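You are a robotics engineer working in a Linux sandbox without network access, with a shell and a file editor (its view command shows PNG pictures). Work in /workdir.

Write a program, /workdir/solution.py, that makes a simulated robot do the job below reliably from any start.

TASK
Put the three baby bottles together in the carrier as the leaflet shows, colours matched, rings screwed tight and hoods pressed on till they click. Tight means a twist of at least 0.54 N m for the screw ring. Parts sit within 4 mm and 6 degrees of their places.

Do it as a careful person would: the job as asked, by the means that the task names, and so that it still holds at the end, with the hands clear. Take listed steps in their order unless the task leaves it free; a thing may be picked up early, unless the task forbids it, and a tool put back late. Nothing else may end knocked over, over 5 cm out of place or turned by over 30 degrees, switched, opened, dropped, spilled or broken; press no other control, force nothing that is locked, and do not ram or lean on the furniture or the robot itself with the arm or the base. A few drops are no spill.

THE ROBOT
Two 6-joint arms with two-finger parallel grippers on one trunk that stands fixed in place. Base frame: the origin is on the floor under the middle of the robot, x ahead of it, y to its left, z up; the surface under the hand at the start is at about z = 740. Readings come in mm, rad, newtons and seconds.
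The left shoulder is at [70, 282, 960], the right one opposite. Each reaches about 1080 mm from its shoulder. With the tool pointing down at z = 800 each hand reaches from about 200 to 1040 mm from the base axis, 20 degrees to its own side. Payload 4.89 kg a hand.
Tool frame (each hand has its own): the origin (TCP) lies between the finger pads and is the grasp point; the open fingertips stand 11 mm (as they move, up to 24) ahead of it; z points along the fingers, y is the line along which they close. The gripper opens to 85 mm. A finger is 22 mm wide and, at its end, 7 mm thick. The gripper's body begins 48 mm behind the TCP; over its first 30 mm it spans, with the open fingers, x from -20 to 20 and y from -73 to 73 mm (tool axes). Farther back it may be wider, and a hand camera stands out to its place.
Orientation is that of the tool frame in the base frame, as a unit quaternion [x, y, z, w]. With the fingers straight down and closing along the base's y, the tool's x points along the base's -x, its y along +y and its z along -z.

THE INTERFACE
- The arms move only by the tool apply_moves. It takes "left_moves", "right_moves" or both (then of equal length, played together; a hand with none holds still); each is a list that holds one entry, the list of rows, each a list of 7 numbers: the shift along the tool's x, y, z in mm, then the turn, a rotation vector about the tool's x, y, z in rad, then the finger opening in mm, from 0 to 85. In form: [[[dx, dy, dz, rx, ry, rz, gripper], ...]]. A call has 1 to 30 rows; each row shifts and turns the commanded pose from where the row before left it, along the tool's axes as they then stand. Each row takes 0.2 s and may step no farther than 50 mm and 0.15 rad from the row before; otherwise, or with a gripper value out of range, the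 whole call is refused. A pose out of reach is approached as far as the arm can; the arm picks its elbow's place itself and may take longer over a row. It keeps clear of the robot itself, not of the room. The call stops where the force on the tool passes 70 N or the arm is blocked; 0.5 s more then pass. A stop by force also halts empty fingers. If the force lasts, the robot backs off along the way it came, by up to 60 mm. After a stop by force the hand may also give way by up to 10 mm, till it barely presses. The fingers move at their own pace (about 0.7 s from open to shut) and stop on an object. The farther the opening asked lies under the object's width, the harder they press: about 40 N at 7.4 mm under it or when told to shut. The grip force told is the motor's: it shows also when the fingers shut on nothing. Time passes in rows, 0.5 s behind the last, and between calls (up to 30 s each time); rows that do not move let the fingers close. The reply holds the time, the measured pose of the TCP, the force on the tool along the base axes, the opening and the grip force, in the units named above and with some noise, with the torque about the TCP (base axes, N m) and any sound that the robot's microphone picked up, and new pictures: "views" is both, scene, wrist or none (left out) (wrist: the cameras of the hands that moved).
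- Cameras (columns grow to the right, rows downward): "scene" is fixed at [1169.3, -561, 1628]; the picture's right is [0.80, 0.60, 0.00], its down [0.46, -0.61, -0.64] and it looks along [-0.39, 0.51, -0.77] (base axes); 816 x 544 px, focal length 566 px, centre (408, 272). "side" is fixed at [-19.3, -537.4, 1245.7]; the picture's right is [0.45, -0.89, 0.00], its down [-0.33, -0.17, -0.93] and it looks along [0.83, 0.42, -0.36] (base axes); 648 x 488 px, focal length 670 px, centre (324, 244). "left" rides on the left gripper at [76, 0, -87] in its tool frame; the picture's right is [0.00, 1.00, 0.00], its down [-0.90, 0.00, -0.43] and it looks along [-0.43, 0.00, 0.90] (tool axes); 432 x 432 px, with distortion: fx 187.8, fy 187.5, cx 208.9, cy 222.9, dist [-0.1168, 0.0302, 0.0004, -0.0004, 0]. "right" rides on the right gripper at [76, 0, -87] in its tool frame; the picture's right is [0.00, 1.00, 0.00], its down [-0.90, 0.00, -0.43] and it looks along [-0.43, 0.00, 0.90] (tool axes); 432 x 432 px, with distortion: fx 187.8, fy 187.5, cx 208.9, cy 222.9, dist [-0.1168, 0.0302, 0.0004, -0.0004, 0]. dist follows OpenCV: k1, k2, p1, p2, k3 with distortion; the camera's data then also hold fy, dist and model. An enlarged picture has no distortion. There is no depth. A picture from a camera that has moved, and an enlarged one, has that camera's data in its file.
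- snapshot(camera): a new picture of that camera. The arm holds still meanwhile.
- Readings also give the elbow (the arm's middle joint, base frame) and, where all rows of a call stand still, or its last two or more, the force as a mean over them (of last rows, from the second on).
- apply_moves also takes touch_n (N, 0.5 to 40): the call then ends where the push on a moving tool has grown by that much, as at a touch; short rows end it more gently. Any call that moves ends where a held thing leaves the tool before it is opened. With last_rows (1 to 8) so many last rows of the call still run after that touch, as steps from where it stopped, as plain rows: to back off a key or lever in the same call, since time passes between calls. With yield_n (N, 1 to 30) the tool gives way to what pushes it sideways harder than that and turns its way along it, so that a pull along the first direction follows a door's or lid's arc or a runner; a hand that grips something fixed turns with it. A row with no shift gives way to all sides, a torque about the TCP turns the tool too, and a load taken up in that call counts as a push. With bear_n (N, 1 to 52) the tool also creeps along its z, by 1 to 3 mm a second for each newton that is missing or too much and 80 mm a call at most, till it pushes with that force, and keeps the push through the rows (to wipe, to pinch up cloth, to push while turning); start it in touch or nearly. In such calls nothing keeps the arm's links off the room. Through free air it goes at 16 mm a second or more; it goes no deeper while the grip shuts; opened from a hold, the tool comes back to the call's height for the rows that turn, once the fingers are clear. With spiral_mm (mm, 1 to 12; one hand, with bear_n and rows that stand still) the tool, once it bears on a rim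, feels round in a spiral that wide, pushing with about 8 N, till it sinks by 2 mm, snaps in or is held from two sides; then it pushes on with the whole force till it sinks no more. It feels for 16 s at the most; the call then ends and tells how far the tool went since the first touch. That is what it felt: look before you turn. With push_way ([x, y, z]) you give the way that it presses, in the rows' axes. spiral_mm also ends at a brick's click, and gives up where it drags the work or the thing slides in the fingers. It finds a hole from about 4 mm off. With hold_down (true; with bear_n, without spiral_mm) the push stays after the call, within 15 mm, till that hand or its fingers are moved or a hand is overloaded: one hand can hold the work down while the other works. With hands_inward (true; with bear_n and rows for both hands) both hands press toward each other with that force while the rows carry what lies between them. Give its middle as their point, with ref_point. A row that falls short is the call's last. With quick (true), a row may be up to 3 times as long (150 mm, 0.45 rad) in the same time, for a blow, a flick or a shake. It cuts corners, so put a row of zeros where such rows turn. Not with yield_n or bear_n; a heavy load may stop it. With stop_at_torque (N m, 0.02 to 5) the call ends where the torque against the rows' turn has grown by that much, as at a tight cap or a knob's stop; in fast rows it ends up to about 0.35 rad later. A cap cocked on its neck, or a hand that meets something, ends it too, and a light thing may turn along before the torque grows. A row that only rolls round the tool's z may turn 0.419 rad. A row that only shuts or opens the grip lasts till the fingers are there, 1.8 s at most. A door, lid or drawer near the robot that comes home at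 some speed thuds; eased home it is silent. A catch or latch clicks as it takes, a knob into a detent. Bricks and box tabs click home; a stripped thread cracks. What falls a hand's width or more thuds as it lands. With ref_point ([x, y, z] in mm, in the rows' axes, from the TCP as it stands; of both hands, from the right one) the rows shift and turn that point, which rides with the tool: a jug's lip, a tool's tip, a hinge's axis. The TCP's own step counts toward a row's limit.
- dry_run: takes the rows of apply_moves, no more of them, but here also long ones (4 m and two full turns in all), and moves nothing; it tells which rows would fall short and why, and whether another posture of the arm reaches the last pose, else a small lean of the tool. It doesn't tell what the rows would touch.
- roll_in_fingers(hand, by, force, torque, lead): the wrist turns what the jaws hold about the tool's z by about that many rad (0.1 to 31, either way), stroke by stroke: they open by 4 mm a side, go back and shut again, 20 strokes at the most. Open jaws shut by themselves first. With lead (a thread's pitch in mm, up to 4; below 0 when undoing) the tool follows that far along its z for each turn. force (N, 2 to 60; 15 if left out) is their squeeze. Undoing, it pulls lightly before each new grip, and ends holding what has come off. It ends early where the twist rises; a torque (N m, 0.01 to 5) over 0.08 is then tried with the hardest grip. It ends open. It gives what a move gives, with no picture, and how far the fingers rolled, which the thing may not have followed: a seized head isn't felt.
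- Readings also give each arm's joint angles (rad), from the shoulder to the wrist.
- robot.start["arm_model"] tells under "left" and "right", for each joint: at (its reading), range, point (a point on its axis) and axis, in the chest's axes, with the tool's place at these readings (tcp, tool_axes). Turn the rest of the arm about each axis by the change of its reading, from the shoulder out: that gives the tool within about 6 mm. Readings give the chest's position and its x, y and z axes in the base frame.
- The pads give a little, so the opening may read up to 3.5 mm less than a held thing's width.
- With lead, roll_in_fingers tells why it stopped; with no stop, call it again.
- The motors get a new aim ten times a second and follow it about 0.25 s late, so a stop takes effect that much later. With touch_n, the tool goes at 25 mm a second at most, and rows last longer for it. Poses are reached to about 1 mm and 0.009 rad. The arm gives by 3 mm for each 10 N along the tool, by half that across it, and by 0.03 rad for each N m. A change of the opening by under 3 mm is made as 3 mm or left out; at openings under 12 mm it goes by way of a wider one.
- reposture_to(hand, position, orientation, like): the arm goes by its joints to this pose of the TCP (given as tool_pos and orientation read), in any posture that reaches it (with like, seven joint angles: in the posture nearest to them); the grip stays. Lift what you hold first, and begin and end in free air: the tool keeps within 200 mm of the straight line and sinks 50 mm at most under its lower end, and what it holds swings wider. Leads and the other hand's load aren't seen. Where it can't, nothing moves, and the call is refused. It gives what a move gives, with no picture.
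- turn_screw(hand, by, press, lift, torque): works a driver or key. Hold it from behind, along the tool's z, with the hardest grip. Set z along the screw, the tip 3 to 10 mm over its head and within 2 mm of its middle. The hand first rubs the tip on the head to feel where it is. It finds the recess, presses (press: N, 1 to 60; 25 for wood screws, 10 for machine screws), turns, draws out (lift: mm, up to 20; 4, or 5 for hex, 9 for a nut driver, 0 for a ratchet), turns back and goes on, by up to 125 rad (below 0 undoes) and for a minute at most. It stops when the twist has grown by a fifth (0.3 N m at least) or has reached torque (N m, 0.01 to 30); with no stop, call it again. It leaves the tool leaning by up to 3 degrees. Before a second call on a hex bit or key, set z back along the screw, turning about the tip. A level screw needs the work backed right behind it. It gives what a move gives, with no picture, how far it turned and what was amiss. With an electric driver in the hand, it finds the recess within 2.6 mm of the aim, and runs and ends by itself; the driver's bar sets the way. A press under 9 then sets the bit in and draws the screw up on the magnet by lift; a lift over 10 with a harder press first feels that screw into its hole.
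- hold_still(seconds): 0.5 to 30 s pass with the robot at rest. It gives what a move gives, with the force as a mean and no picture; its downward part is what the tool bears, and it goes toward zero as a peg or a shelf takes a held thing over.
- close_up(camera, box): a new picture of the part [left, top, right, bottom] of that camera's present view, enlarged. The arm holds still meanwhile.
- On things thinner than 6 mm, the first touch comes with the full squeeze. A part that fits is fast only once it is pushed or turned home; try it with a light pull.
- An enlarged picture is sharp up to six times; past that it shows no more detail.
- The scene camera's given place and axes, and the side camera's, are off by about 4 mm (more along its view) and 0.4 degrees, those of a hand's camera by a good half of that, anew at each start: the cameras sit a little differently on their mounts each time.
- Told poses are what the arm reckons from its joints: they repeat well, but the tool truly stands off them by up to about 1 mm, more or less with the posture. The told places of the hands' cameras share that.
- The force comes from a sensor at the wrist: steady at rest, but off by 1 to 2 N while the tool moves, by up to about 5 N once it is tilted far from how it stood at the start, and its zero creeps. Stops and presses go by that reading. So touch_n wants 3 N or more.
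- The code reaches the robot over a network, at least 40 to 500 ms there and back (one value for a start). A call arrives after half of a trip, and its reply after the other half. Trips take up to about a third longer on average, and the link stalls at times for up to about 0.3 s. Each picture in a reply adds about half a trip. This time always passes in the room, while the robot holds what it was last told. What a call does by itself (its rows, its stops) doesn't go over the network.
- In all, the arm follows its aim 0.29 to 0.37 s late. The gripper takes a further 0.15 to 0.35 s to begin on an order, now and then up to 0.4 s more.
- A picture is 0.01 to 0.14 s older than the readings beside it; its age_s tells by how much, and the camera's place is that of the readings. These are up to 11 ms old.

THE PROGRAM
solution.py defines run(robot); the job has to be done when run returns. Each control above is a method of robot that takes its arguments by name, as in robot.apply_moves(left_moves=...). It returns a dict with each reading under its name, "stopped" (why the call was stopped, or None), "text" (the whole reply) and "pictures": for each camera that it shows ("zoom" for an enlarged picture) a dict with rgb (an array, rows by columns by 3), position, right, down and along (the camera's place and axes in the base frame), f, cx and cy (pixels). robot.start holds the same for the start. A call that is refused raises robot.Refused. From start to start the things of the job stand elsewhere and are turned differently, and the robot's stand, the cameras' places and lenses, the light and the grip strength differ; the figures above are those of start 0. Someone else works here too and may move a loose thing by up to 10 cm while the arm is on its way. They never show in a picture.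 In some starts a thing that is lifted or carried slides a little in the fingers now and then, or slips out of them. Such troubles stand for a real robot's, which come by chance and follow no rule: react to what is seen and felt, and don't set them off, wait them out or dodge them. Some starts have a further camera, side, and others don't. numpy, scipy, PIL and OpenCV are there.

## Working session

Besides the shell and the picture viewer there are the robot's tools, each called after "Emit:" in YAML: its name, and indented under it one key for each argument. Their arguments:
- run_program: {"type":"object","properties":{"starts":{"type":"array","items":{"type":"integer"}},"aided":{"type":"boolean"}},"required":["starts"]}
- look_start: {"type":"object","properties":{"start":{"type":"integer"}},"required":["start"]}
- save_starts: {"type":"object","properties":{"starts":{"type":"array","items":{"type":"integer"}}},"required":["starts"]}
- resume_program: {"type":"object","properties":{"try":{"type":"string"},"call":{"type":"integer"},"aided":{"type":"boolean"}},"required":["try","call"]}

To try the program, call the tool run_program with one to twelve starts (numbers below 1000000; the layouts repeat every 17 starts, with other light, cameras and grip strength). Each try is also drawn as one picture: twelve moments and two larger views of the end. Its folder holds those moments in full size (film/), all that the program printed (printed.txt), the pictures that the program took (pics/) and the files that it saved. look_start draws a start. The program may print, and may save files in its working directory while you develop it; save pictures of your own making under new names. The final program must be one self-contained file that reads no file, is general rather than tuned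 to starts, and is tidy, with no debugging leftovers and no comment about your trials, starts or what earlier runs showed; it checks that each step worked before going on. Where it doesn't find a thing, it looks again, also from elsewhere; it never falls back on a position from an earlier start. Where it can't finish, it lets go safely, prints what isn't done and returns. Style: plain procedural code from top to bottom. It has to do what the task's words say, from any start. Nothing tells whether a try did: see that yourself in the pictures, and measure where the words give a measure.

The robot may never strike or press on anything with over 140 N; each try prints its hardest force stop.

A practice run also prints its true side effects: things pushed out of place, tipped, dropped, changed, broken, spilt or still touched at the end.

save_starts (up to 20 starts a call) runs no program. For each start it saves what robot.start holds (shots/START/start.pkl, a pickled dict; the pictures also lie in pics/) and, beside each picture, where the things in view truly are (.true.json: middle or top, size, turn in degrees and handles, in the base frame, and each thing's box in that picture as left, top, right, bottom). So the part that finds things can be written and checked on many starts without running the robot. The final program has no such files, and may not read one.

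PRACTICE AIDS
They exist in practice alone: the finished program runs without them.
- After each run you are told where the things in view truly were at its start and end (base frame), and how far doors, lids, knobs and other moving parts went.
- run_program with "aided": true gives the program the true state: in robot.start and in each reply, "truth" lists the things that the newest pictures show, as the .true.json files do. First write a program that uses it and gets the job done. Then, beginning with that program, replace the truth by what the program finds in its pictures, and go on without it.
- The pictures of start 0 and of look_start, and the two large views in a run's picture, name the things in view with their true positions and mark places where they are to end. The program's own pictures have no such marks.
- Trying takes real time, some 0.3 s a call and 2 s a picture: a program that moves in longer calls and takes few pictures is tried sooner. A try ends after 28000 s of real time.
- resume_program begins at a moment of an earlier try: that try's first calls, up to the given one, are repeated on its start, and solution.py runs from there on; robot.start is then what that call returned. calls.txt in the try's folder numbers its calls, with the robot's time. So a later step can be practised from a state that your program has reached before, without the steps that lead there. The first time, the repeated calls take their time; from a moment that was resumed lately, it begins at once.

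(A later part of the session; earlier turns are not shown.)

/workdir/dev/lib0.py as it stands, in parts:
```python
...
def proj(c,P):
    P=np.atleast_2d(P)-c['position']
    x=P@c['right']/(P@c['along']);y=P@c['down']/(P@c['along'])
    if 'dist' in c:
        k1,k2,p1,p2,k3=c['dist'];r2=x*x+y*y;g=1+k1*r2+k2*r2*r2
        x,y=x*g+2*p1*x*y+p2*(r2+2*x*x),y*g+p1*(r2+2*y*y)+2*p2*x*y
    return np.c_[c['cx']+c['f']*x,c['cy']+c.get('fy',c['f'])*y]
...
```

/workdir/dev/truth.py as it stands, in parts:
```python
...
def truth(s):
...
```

```bash
cd /workdir; ls; ls dev runs; cat dev/lib0.py; cat dev/truth.py dev/geo.py dev/mk.py; nproc; free -g
```

```text
dev
pics
runs
shots
solution.py
start0
dev:
a.png
b.png
e1.py
e2.py
e3.py
e4.py
e5.py
e6.py
e7.py
e8.py
geo.py
lib0.py
m0.png
m1.png
m2.png
mk.py
mont.py
orth.py
plan.py
reach.py
tab.py
truth.py

runs:
002_start2
003_start0
004_start0
005_start0
006_start0
007_start0
008_start8
009_start8
010_start0
011_start0
012_start0
012_start10
012_start12
012_start2
012_start4
012_start7
import numpy as np, cv2, pickle, time
from scipy.spatial.transform import Rotation as Rot
S={}
def init(robot):
    S['robot']=robot; S['r']=robot.start; S['gap']={h:min(85,robot.start[h+'_finger_gap']) for h in('left','right')}; S['n']=0
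def note(r):
    S['r']=r; return r
def pose(h):
    r=S['r']; return np.array(r[h+'_tool_pos'],float), Rot.from_quat(r[h+'_orientation']).as_matrix()
def ori(head,tilt=0,roll=0):
    return (Rot.from_euler('ZY',[head,-tilt],degrees=True)).as_matrix()@np.diag([-1.,1,-1])@Rot.from_euler('z',roll,degrees=True).as_matrix()
def rows_to(p0,R0,p1,R1,gap,step=40,turn=0.14):
    rv=Rot.from_matrix(R0.T@R1).as_rotvec()
    n=max(1,int(np.ceil(max(np.linalg.norm(p1-p0)/step,np.linalg.norm(rv)/turn))))
    rows=[];R=R0
    for i in range(n):
        rows.append([*map(float,R.T@((p1-p0)/n)),*map(float,rv/n),float(gap)])
        R=R@Rot.from_rotvec(rv/n).as_matrix()
    return rows
def show(h,tag=''):
    r=S['r'];p,R=pose(h)
    print(f"[{S['robot']._n}] {tag} t={r['clock']} {h} p={p} zt={np.round(R[:,2],3)} F={r[h+'_force']} T={r[h+'_ft_torque']} gap={r[h+'_finger_gap']} gf={r[h+'_grasp_force']} stop={str(r['stopped'])[:70]}")
    extra=[l for l in r['text'].split('\n') if not l.startswith(('left_','right_','clock','chest','left joints','right joints','stopped in'))]
    if extra: print('    ',extra)
def go(h,p,R=None,gap=None,step=40,turn=0.14,wait=1,tag='',**kw):
    p0,R0=pose(h)
    if R is None:R=R0
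    if gap is not None:S['gap'][h]=gap
    rows=rows_to(p0,R0,np.array(p,float),R,S['gap'][h],step,turn)+[[0,0,0,0,0,0,float(S['gap'][h])]]*wait
    while rows:
        r=note(S['robot'].apply_moves(**{h+'_moves':[rows[:30]]},**kw)); rows=rows[30:]
        if r['stopped']:break
    show(h,tag+' go '+str(np.round(p,1)))
    return r
def grip(h,gap,n=3,**kw):
    S['gap'][h]=gap
    r=note(S['robot'].apply_moves(**{h+'_moves':[[[0,0,0,0,0,0,float(gap)]]*n]},**kw)); show(h,'grip %g'%gap); return r
def proj(c,P):
    P=np.atleast_2d(P)-c['position']
    x=P@c['right']/(P@c['along']);y=P@c['down']/(P@c['along'])
    if 'dist' in c:
        k1,k2,p1,p2,k3=c['dist'];r2=x*x+y*y;g=1+k1*r2+k2*r2*r2
        x,y=x*g+2*p1*x*y+p2*(r2+2*x*x),y*g+p1*(r2+2*y*y)+2*p2*x*y
    return np.c_[c['cx']+c['f']*x,c['cy']+c.get('fy',c['f'])*y]
def zoom(cam,P,half,name):
    if cam in('left','right'):
        p,R=pose(cam); c0=dict(rgb=np.zeros((432,432,3)),f=187.8,cx=208.9,cy=222.9,dist=[-0.1168,0.0302,0,0,0])
        c=dict(c0,position=p+R@[76,0,-87],right=R@[0,1,0],down=R@[-.902,0,-.431],along=R@[-.431,0,.902])
    else:
        if cam not in S: S[cam]=S['robot'].snapshot(camera=cam)['pictures'][cam]
        c=S[cam]
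    u,v=proj(c,np.array(P,float))[0]; w=half*c['f']/np.linalg.norm(np.array(P)-c['position'])
    H,W=c['rgb'].shape[:2]
    r=S['robot'].close_up(camera=cam,box=[int(max(0,u-w)),int(max(0,v-w)),int(min(W,u+w)),int(min(H,v+w))])
    z=r['pictures']['zoom']; cv2.imwrite(name+'.png',z['rgb'][:,:,::-1]); pickle.dump(z,open(name+'.pkl','wb')); return z
def things(name,r=None):
    t=(r or S['robot'].start)['truth']
    if isinstance(t,dict): t=t.get('things',t)
    return [x for x in t if name in x['name']]

def tell(*names):
    r=S['robot'].snapshot(camera='scene')
    for n in names:
        print('   TRUTH',[(t['name'].split()[-1],t['centre'],t['yaw'],t['tilt'],t['foot_top_z']) for t in things(n,r)])
    return r
import json, numpy as np
def truth(s):
    T={}
    for c in ['scene','side','left','right']:
        for t in json.load(open(f'/workdir/shots/{s}/pics/000_{c}.true.json'))['things']:
            T[(t['name'],tuple(t['centre']))]=t
    out={}
    for (n,c),t in T.items(): out.setdefault(n.split()[-1],[]).append(t)
    return out
import pickle, numpy as np, cv2, sys
sys.path.insert(0,'dev')
from lib0 import proj
def ray(c,uv):
    uv=np.atleast_2d(uv).astype(float)
    d=c['along']+((uv[:,0]-c['cx'])/c['f'])[:,None]*c['right']+((uv[:,1]-c['cy'])/c['f'])[:,None]*c['down']
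    return d/np.linalg.norm(d,axis=1)[:,None]
def ortho(c,ctr,zs,ys,ppm=8):
    # resample on the vertical plane through the axis that faces the camera
    v=np.array(ctr)-c['position'][:2]; v/=np.linalg.norm(v); s=np.array([v[1],-v[0]])
    Y,Z=np.meshgrid(np.arange(-ys,ys,1/ppm),np.arange(zs[1],zs[0],-1/ppm))
    P=np.c_[ctr[0]+Y.ravel()*s[0],ctr[1]+Y.ravel()*s[1],Z.ravel()]
    uv=proj(c,P).astype(np.float32).reshape(*Y.shape,2)
    im=cv2.remap(c['rgb'],uv[...,0],uv[...,1],1)
    return im
if __name__=='__main__':
    c=pickle.load(open('runs/003_start0/well.pkl','rb'))
    k=432/500
    pts=np.array([[248,107],[110,235],[385,240],[247,367],[160,340],[345,335]])*k
    d=ray(c,pts);P=c['position']+d*((774-c['position'][2])/d[:,2])[:,None]
    A=np.c_[2*P[:,:2],np.ones(len(P))];x=np.linalg.lstsq(A,(P[:,:2]**2).sum(1),rcond=None)[0];print('well',x[:2],np.sqrt(x[2]+x[0]**2+x[1]**2))
    import json
    c={k:np.array(v) for k,v in json.load(open('runs/002_start2/pics/008_zoom.json')).items()}
    pts=np.array([[333,99],[386,226],[446,371],[211,51],[407,34],[597,438],[359,462]])
    d=ray(c,pts);P=c['position']+d*((774-c['position'][2])/d[:,2])[:,None];print(P, np.linalg.norm(np.diff(P,axis=0),axis=1))
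import sys,cv2,numpy as np
d=sys.argv[1]; names=sys.argv[2:]; cols=3 if len(names)!=4 else 2; H=400
ims=[]
for n in names:
    im=cv2.imread(f'{d}/{n}.png'); h,w=im.shape[:2]; k=min(H/h,500/w); im=cv2.resize(im,None,fx=k,fy=k,interpolation=cv2.INTER_AREA)
    c=np.zeros((H,500,3),np.uint8); c[:im.shape[0],:im.shape[1]]=im; cv2.putText(c,n[-24:],(4,16),0,.55,(0,255,255),1); ims.append(c)
cols=min(cols,len(ims))
while len(ims)%cols: ims.append(ims[0]*0)
cv2.imwrite('/workdir/dev/a.png',np.vstack([np.hstack(ims[i:i+cols]) for i in range(0,len(ims),cols)]))
2
               total        used        free      shared  buff/cache   available
Mem:               3           0           3           0           0           3
Swap:              0           0           0
```

View /workdir/start0/pics/000_scene.png

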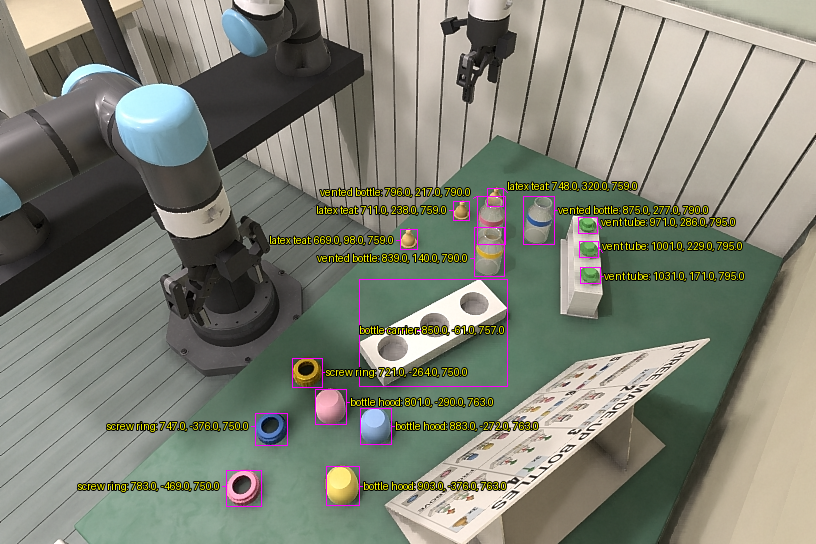

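```bash
cd /workdir; cat dev/e8.py; cat > dev/v1.py <<'E'
import pickle,cv2,numpy as np,sys
rows=[]
for s in sys.argv[1:]:
    d=pickle.load(open(f'runs/012_start{s}/data.pkl','rb'))
    if s==sys.argv[1]: print({k:list(v.keys()) if isinstance(v,dict) else type(v) for k,v in d.items()})
    ims=[]
    for k in ['L0','L1','R1','R0']:
        c=d[k]; c=c.get('cam',c)
        ims.append(c['rgb'][:,:,::-1])
    rows.append(np.hstack(ims))
cv2.imwrite('dev/a.png',np.vstack(rows))
E
python3 dev/v1.py 0 2 4
```

```text
def run(robot):
    init(robot); t0=time.time()
    D={}
    def snap(h,name):
        r=robot.snapshot(camera=h); D[name]=dict(r['pictures'][h],pose=pose(h),truth=r['truth'])
    for k,(y,hd) in enumerate(((260,0),(110,10))):
        rows={}
        for h,sg in(('left',1),('right',-1)):
            yy=y if h=='left' else -y-130
            rows[h]=rows_to(*pose(h),np.array([750,yy,1010.]),ori(hd*sg,18),85,step=40)
        n=max(map(len,rows.values()))+1
        note(robot.apply_moves(**{h+'_moves':[v+[[0,0,0,0,0,0,85]]*(n-len(v))] for h,v in rows.items()}))
        snap('left','L%d'%k); snap('right','R%d'%k)
    print('real',time.time()-t0,S['r']['clock'])
    go('left',[680,280,1030],ori(0,10))
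    c=things('carrier')[0]; C=np.array(c['centre'][:2]); a=c['yaw']
    h='right'
    go(h,[C[0]-40,C[1],960],ori(0,15)); snap(h,'C0')
    D['Cz']=dict(zoom(h,[*C,774],165,'cz'),pose=pose(h))
    pickle.dump(D,open('data.pkl','wb'))
    print('real',time.time()-t0,S['r']['clock'])
    if abs(C[0]-850)>2: return
    n=np.array([np.cos(np.radians(a+90)),np.sin(np.radians(a+90))])
    R=ori(a+180); g=C-n*34.5
    go(h,[*g,850],R,gap=32)
    go(h,[*g,805],R,step=15)
    go(h,[*g,778],R,touch_n=6)
    grip(h,3)
    go(h,[*g,784],R,step=2); tell('carrier')
    go(h,[*(g+[-80,20]),784],ori(a+180+10),step=15); tell('carrier')
    go(h,[*(g+[-80,20]),777],touch_n=5)
    grip(h,32)
    go(h,[*(g+[-80,20]),900]); tell('carrier')
    print('real',time.time()-t0,S['r']['clock'])
{'L0': ['position', 'right', 'down', 'along', 'f', 'cx', 'cy', 'fy', 'dist', 'model', 'age_s', 'rgb', 'pose', 'truth'], 'R0': ['position', 'right', 'down', 'along', 'f', 'cx', 'cy', 'fy', 'dist', 'model', 'age_s', 'rgb', 'pose', 'truth'], 'L1': ['position', 'right', 'down', 'along', 'f', 'cx', 'cy', 'fy', 'dist', 'model', 'age_s', 'rgb', 'pose', 'truth'], 'R1': ['position', 'right', 'down', 'along', 'f', 'cx', 'cy', 'fy', 'dist', 'model', 'age_s', 'rgb', 'pose', 'truth'], 'C0': ['position', 'right', 'down', 'along', 'f', 'cx', 'cy', 'fy', 'dist', 'model', 'age_s', 'rgb', 'pose', 'truth'], 'Cz': ['position', 'right', 'down', 'along', 'f', 'cx', 'cy', 'age_s', 'rgb', 'pose']}
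```

View /workdir/dev/a.png

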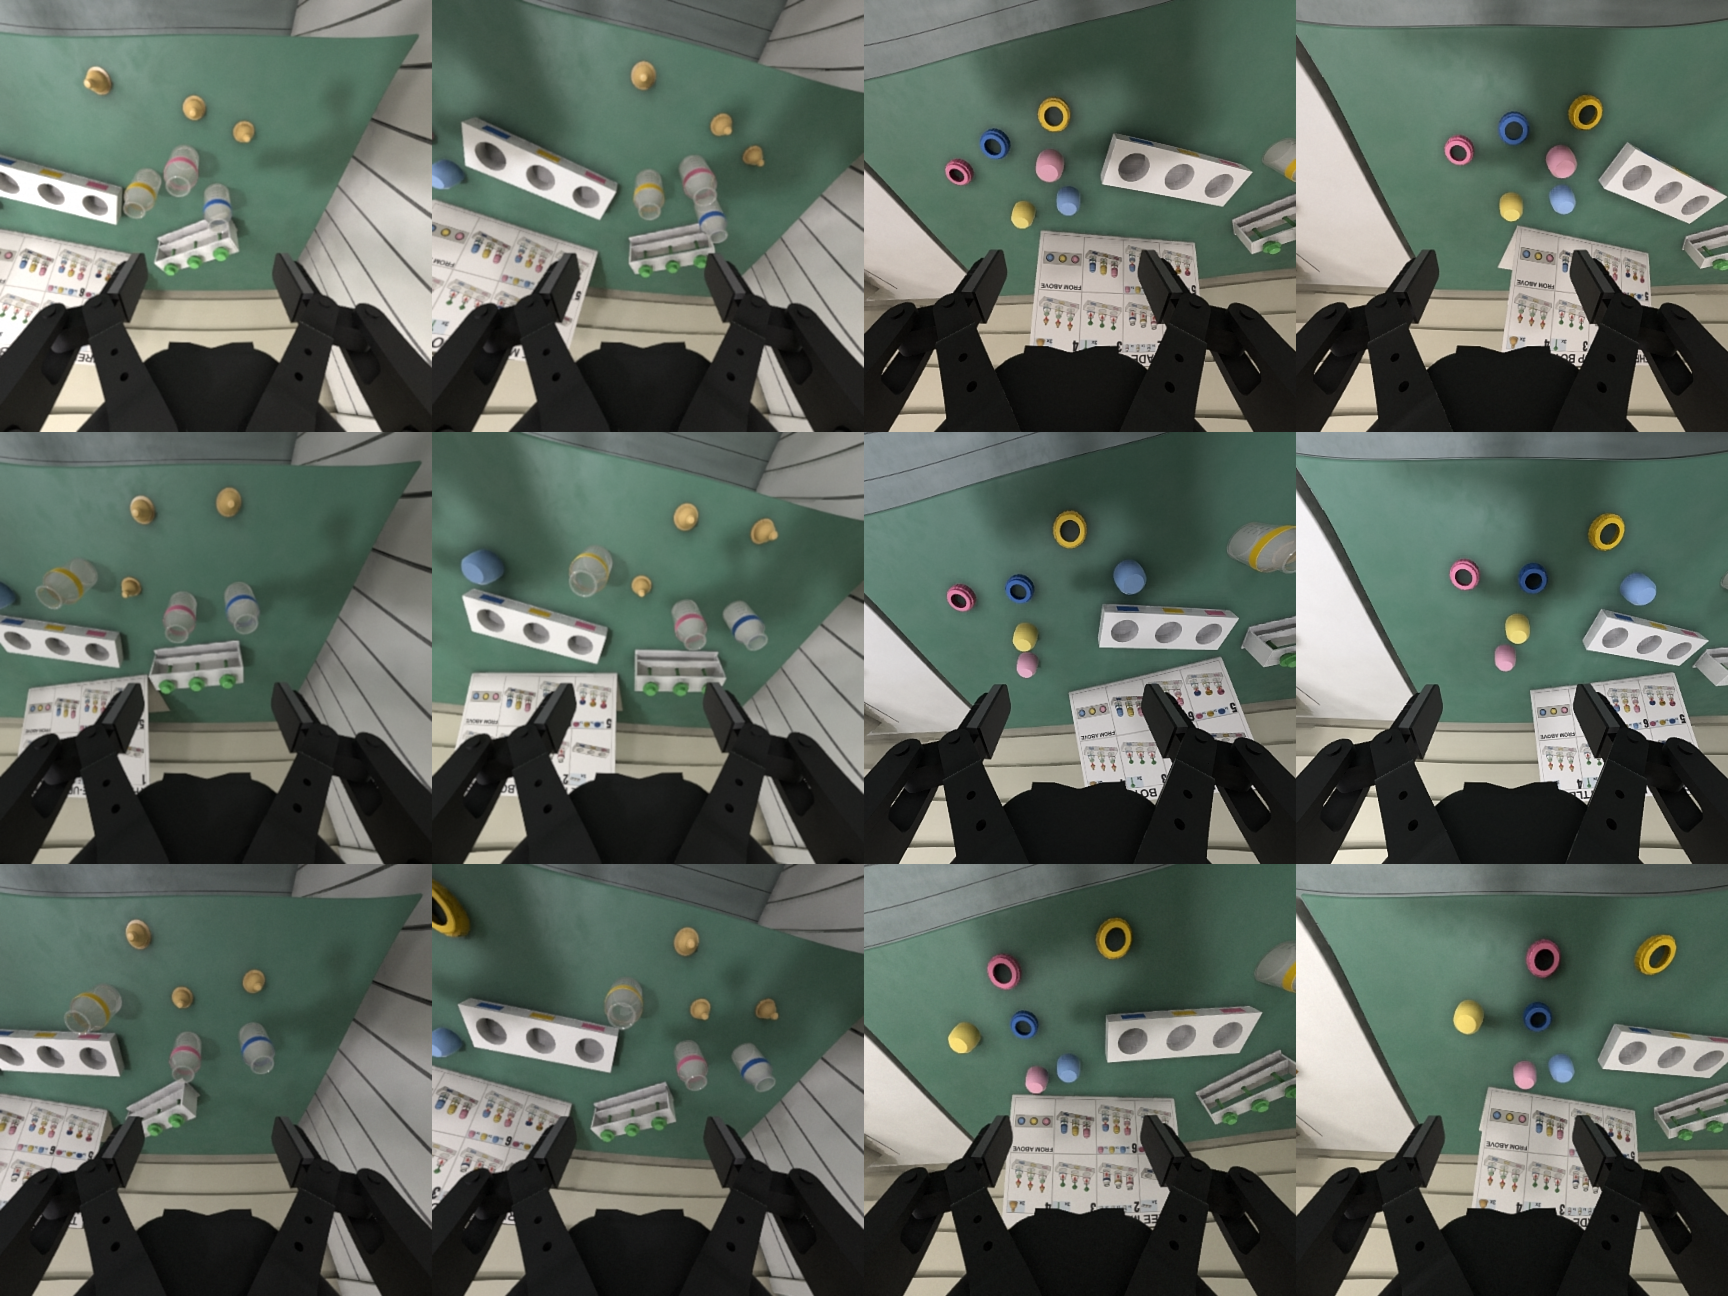

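```bash
cd /workdir; cat dev/reach.py; cat > dev/v2.py <<'E'
import pickle,cv2,numpy as np,sys
fs=['003_start0/'+n for n in 'teat bottle tube ring hood'.split()]+['004_start0/'+n for n in 'b_held b_over v_held t_held'.split()]+['006_start0/r_held','011_start0/h_held','011_start0/h_over']
ims=[cv2.resize(pickle.load(open(f'runs/{f}.pkl','rb'))['rgb'][:,:,::-1],(400,400)) for f in fs]
cv2.imwrite('dev/a.png',np.vstack([np.hstack(ims[i:i+4]) for i in range(0,12,4)]))
E
python3 dev/v2.py; python3 -c "
import pickle;d=pickle.load(open('runs/012_start0/data.pkl','rb'));print(d['L0']['truth'][:3] if isinstance(d['L0']['truth'],list) else d['L0']['truth']); s=pickle.load(open('shots/0/start.pkl','rb'));print(s.keys());print(s['arm_model']['left'])"
```

```text
import pickle, numpy as np, sys
sys.path.insert(0,'dev')
from truth import truth
m=pickle.load(open('shots/0/start.pkl','rb'))['arm_model']['left']
P=np.array(m['point']);A=np.array(m['axis'])
def perp(v,a): return np.linalg.norm(v-a*(v@a))
print('upper',perp(P[3]-P[1],A[1]),'fore',perp(P[4]-P[3],A[1]),'off',(P[6]-P[0])@A[1],'d5',(P[6]-P[5])@A[5],'d6',P[5][2]-m['tcp'][2])
L=np.array([60,420]);R=np.array([60,-420])
for s in range(17):
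    T=truth(s); c=T['carrier'][0]; a=np.radians(c['yaw']); u=np.array([np.cos(a),np.sin(a)])
    W=[np.array(c['centre'][:2])+k*88*u for k in(-1,0,1)]
    d=lambda p,b:int(np.linalg.norm(np.array(p[:2])-b))
    print(s,'wells L',[d(w,L) for w in W],'R',[d(w,R) for w in W],'tube',[d(t['centre'],L) for t in T['tube']],'bot',[d(t['centre'],L) for t in T['bottle']],'hood',[d(t['centre'],R) for t in T['hood']])
[{'name': 'bottle carrier', 'centre': [850.0, -61.0, 757.0], 'size': [270.0, 84.0, 34.0], 'yaw': -110.0, 'tilt': 0, 'foot_top_z': [740.0, 774.0]}, {'name': 'vented bottle', 'centre': [796.0, 217.0, 790.0], 'size': [52.0, 52.0, 100.0], 'yaw': -83.0, 'tilt': 0, 'foot_top_z': [740.0, 840.0]}, {'name': 'vent tube', 'centre': [971.0, 286.0, 795.0], 'size': [35.0, 35.0, 88.0], 'yaw': -62.0, 'tilt': 0, 'foot_top_z': [751.0, 839.0]}]
dict_keys(['stopped', 'text', 'clock', 'left_tool_pos', 'left_orientation', 'left_force', 'left_ft_torque', 'left_finger_gap', 'left_grasp_force', 'left_joint angles', 'left_elbow', 'right_tool_pos', 'right_orientation', 'right_force', 'right_ft_torque', 'right_finger_gap', 'right_grasp_force', 'right_joint angles', 'right_elbow', 'chest position', 'chest axes', 'pictures', 'arm_model'])
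{'at': [-0.06859, 0.31922, 0.0, 1.56765, 1.88705, 1.57132, -0.06912], 'range': [[-2.96706, 2.96706], [-1.65806, 1.95477], [0.0, 0.0], [0.03491, 2.86234], [-1.15192, 4.76475], [-2.96706, 2.96706], [-3.05433, 3.05433]], 'point': [[60.0, 420.0, 0.0], [69.5, 282.3, 0.0], [69.5, 282.3, 0.0], [193.5, 422.1, 403.5], [565.2, 447.7, 281.7], [573.9, 321.0, 281.7], [673.7, 327.9, 181.8]], 'axis': [[0.0, 0.0, -1.0], [-0.0685, 0.9977, 0.0], [0.0, 0.0, 0.0], [-0.0685, 0.9977, 0.0], [0.0685, -0.9977, 0.0], [0.9977, 0.0685, 0.0003], [-0.0003, -0.0006, 1.0]], 'slides': [False, False, False, False, False, False, False], 'tcp': [673.8, 327.9, 39.7], 'tool_axes': [[-1.0, 0.0006, -0.0003], [0.0006, 1.0, 0.0006], [0.0003, 0.0006, -1.0]]}
```

View /workdir/dev/a.png

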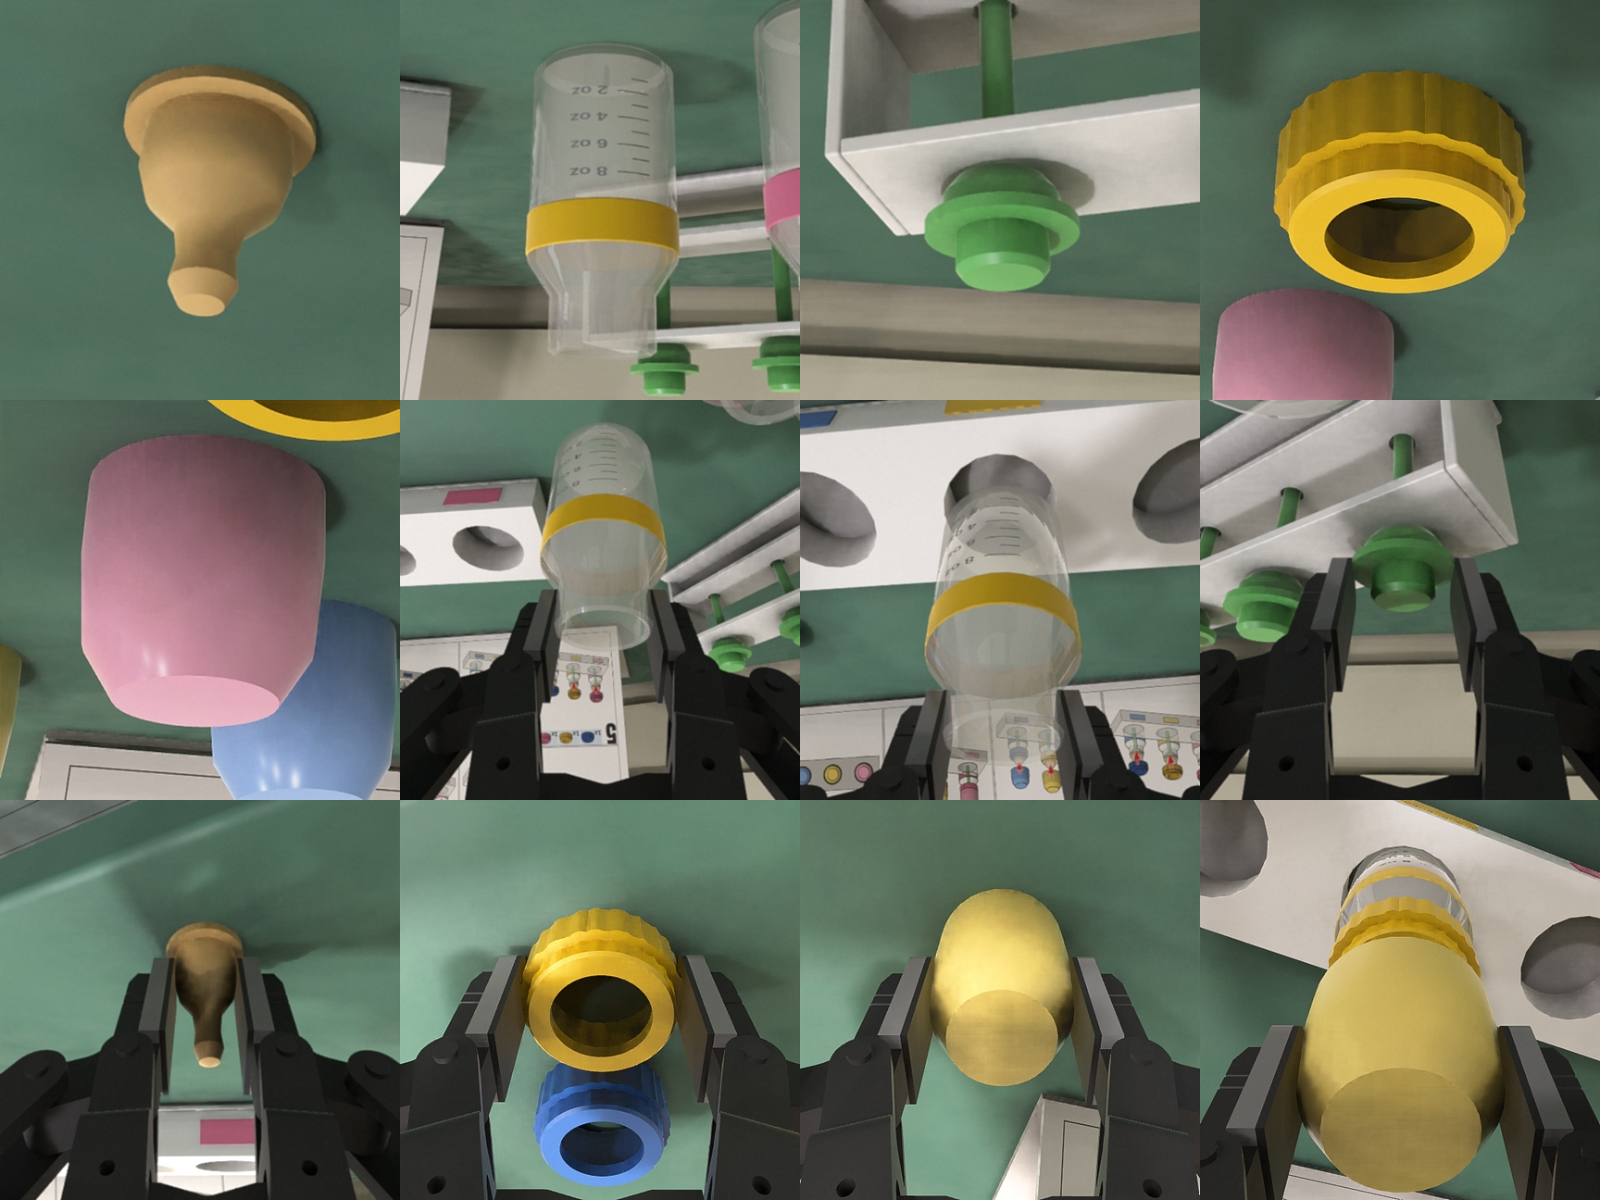

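```bash
cd /workdir; cat > dev/col.py <<'E'
import pickle,cv2,numpy as np,sys
sys.path.insert(0,'dev')
from truth import truth
from lib0 import proj
np.set_printoptions(precision=2,suppress=True,linewidth=200)
acc={}
for s in range(17):
    st=pickle.load(open(f'shots/{s}/start.pkl','rb')); T=truth(s)
    line=f'{s:2d}'
    for h in('left','right'):
        c=st['pictures'][h]; im=c['rgb'].astype(np.float32)
        hsv=cv2.cvtColor(im/255,cv2.COLOR_RGB2HSV)
        m=(hsv[...,0]>130)&(hsv[...,0]<175)&(hsv[...,1]>.18)&(hsv[...,2]>.12)
        med=np.median(im[m],axis=0); ratio=np.median(im[m]/im[m][:,1:2],axis=0)
        line+=f' {h} {med} {ratio[[0,2]]} fing {np.median(im[380:420,190:240].reshape(-1,3),axis=0)} k {np.array(c["dist"][:2])} f {c["f"]:.0f}'
        g=np.array([.66,1,.83])/ratio
        hsv=cv2.cvtColor(im*g.astype(np.float32)/255,cv2.COLOR_RGB2HSV)
        for k,z,r in(('ring',758,18.5),('hood',786,6),('teat',752,4),('bottle',803,26),('tube',839,3),('carrier',774,0)):
            if (k in('ring','hood'))!=(h=='right'): continue
            for i,t in enumerate(T[k]):
                C=np.array(t['centre'][:2]); d=c['position'][:2]-C; a0=np.arctan2(d[1],d[0])
                a=a0+(np.linspace(-3,3,15) if k!='bottle' else np.linspace(-.7,.7,15))
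                if k=='carrier': C=C-45*np.array([np.cos(np.radians(t['yaw'])),np.sin(np.radians(t['yaw']))])
                uv=proj(c,np.c_[C[0]+r*np.cos(a),C[1]+r*np.sin(a),0*a+z]).round().astype(int)
                if uv.min()<0 or uv.max()>431: continue
                v=np.median(hsv[uv[:,1],uv[:,0]],axis=0); v[2]/=med[1]/255
                acc.setdefault((k,i if k in('ring','hood','bottle') else 0),[]).append(v)
    print(line)
for k,v in acc.items(): print(k,len(v),*np.percentile(v,[0,15,50,85,100],axis=0).T)
E
python3 dev/col.py
```

```text
 0 left [ 91. 123. 104.] [0.75 0.85] fing [40. 39. 38.] k [-0.12  0.03] f 188 right [ 82. 110.  92.] [0.75 0.84] fing [32. 31. 31.] k [-0.12  0.03] f 188
 1 left [ 76. 103.  87.] [0.74 0.85] fing [27. 26. 26.] k [-0.12  0.03] f 188 right [ 86. 119. 101.] [0.73 0.85] fing [26. 26. 25.] k [-0.12  0.03] f 188
 2 left [ 79. 110.  93.] [0.73 0.85] fing [31. 31. 30.] k [-0.12  0.03] f 188 right [ 90. 126. 110.] [0.72 0.87] fing [30. 30. 30.] k [-0.12  0.03] f 188
 3 left [ 87. 121. 103.] [0.73 0.85] fing [35. 35. 34.] k [-0.12  0.03] f 188 right [100. 137. 114.] [0.73 0.83] fing [40. 40. 39.] k [-0.12  0.03] f 188
 4 left [71. 98. 84.] [0.74 0.86] fing [29. 28. 28.] k [-0.12  0.03] f 188 right [ 77. 106.  89.] [0.74 0.84] fing [28. 28. 28.] k [-0.12  0.03] f 188
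 5 left [ 89. 119.  98.] [0.75 0.82] fing [36. 35. 32.] k [-0.12  0.03] f 188 right [ 74. 103.  79.] [0.72 0.77] fing [26. 25. 22.] k [-0.12  0.03] f 188
 6 left [ 87. 117.  96.] [0.75 0.82] fing [34. 33. 31.] k [-0.12  0.03] f 188 right [ 93. 130. 106.] [0.72 0.82] fing [35. 36. 34.] k [-0.12  0.03] f 188
 7 left [ 80. 113.  97.] [0.71 0.85] fing [34. 35. 35.] k [-0.12  0.03] f 188 right [ 81. 110.  91.] [0.73 0.82] fing [25. 24. 23.] k [-0.12  0.03] f 188
 8 left [62. 84. 69.] [0.74 0.83] fing [24. 23. 22.] k [-0.12  0.03] f 188 right [67. 90. 74.] [0.75 0.82] fing [24. 22. 21.] k [-0.12  0.03] f 188
 9 left [ 74. 105.  88.] [0.71 0.84] fing [28. 29. 28.] k [-0.12  0.03] f 188 right [ 83. 118.  98.] [0.71 0.83] fing [27. 27. 26.] k [-0.12  0.03] f 188
10 left [ 89. 122. 103.] [0.74 0.85] fing [39. 39. 38.] k [-0.12  0.03] f 188 right [ 95. 128. 106.] [0.75 0.83] fing [33. 32. 31.] k [-0.12  0.03] f 188
11 left [ 85. 118.  99.] [0.73 0.84] fing [35. 35. 33.] k [-0.12  0.03] f 188 right [ 97. 133. 108.] [0.74 0.81] fing [40. 40. 37.] k [-0.12  0.03] f 188
12 left [ 74. 100.  82.] [0.74 0.81] fing [29. 29. 26.] k [-0.12  0.03] f 188 right [60. 84. 69.] [0.72 0.82] fing [18. 18. 16.] k [-0.12  0.03] f 188
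13 left [ 73. 101.  89.] [0.72 0.88] fing [28. 28. 28.] k [-0.12  0.03] f 188 right [63. 88. 77.] [0.72 0.87] fing [20. 20. 21.] k [-0.12  0.03] f 188
14 left [ 79. 107.  90.] [0.75 0.84] fing [30. 29. 29.] k [-0.12  0.03] f 188 right [ 96. 122. 101.] [0.78 0.83] fing [32. 29. 28.] k [-0.12  0.03] f 188
15 left [ 81. 111.  93.] [0.73 0.83] fing [31. 31. 30.] k [-0.12  0.03] f 188 right [ 95. 131. 108.] [0.73 0.83] fing [28. 28. 26.] k [-0.12  0.03] f 188
16 left [72. 98. 84.] [0.75 0.86] fing [25. 25. 24.] k [-0.12  0.03] f 188 right [ 75. 106.  91.] [0.71 0.86] fing [20. 21. 20.] k [-0.12  0.03] f 188
('teat', 0) 51 [48.07 49.73 50.71 52.06 52.54] [0.41 0.42 0.43 0.45 0.49] [0.97 1.14 1.28 1.53 1.59]
('bottle', 0) 17 [339.35 340.98 343.55 346.26 348.28] [0.17 0.29 0.33 0.38 0.39] [1.03 1.14 1.2  1.31 1.35]
('bottle', 1) 17 [53.04 54.5  55.76 57.57 89.13] [0.29 0.59 0.66 0.73 0.8 ] [0.35 0.98 1.14 1.26 1.35]
('bottle', 2) 17 [187.44 206.73 212.04 213.05 213.42] [0.17 0.42 0.57 0.67 0.69] [0.42 0.9  1.   1.16 1.33]
('tube', 0) 51 [120.34 121.21 122.71 143.91 167.97] [0.07 0.12 0.41 0.43 0.44] [0.27 0.31 1.55 1.6  1.67]
('carrier', 0) 17 [117.81 138.28 157.1  167.28 181.  ] [0.08 0.1  0.11 0.16 0.18] [0.29 0.33 0.82 2.11 2.17]
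('ring', 0) 17 [167.18 332.97 337.33 339.76 342.91] [0.1  0.22 0.29 0.34 0.52] [0.49 1.04 1.65 1.71 1.96]
('ring', 1) 17 [51.75 53.29 54.23 59.2  71.36] [0.41 0.6  0.67 0.7  0.73] [0.39 1.28 1.66 1.78 1.9 ]
('ring', 2) 17 [210.29 212.22 213.42 214.54 214.92] [0.55 0.56 0.59 0.63 0.67] [1.07 1.2  1.35 1.46 1.54]
('hood', 0) 17 [267.79 313.07 335.78 339.34 340.28] [0.06 0.08 0.16 0.19 0.2 ] [1.54 1.72 1.85 2.02 2.15]
('hood', 1) 17 [ 58.06  63.22  70.2  146.76 169.07] [0.08 0.1  0.39 0.45 0.47] [0.2  0.33 1.88 2.02 2.29]
('hood', 2) 17 [204.46 205.68 207.02 208.83 210.44] [0.28 0.37 0.38 0.39 0.4 ] [1.57 1.81 1.88 1.97 2.07]
```

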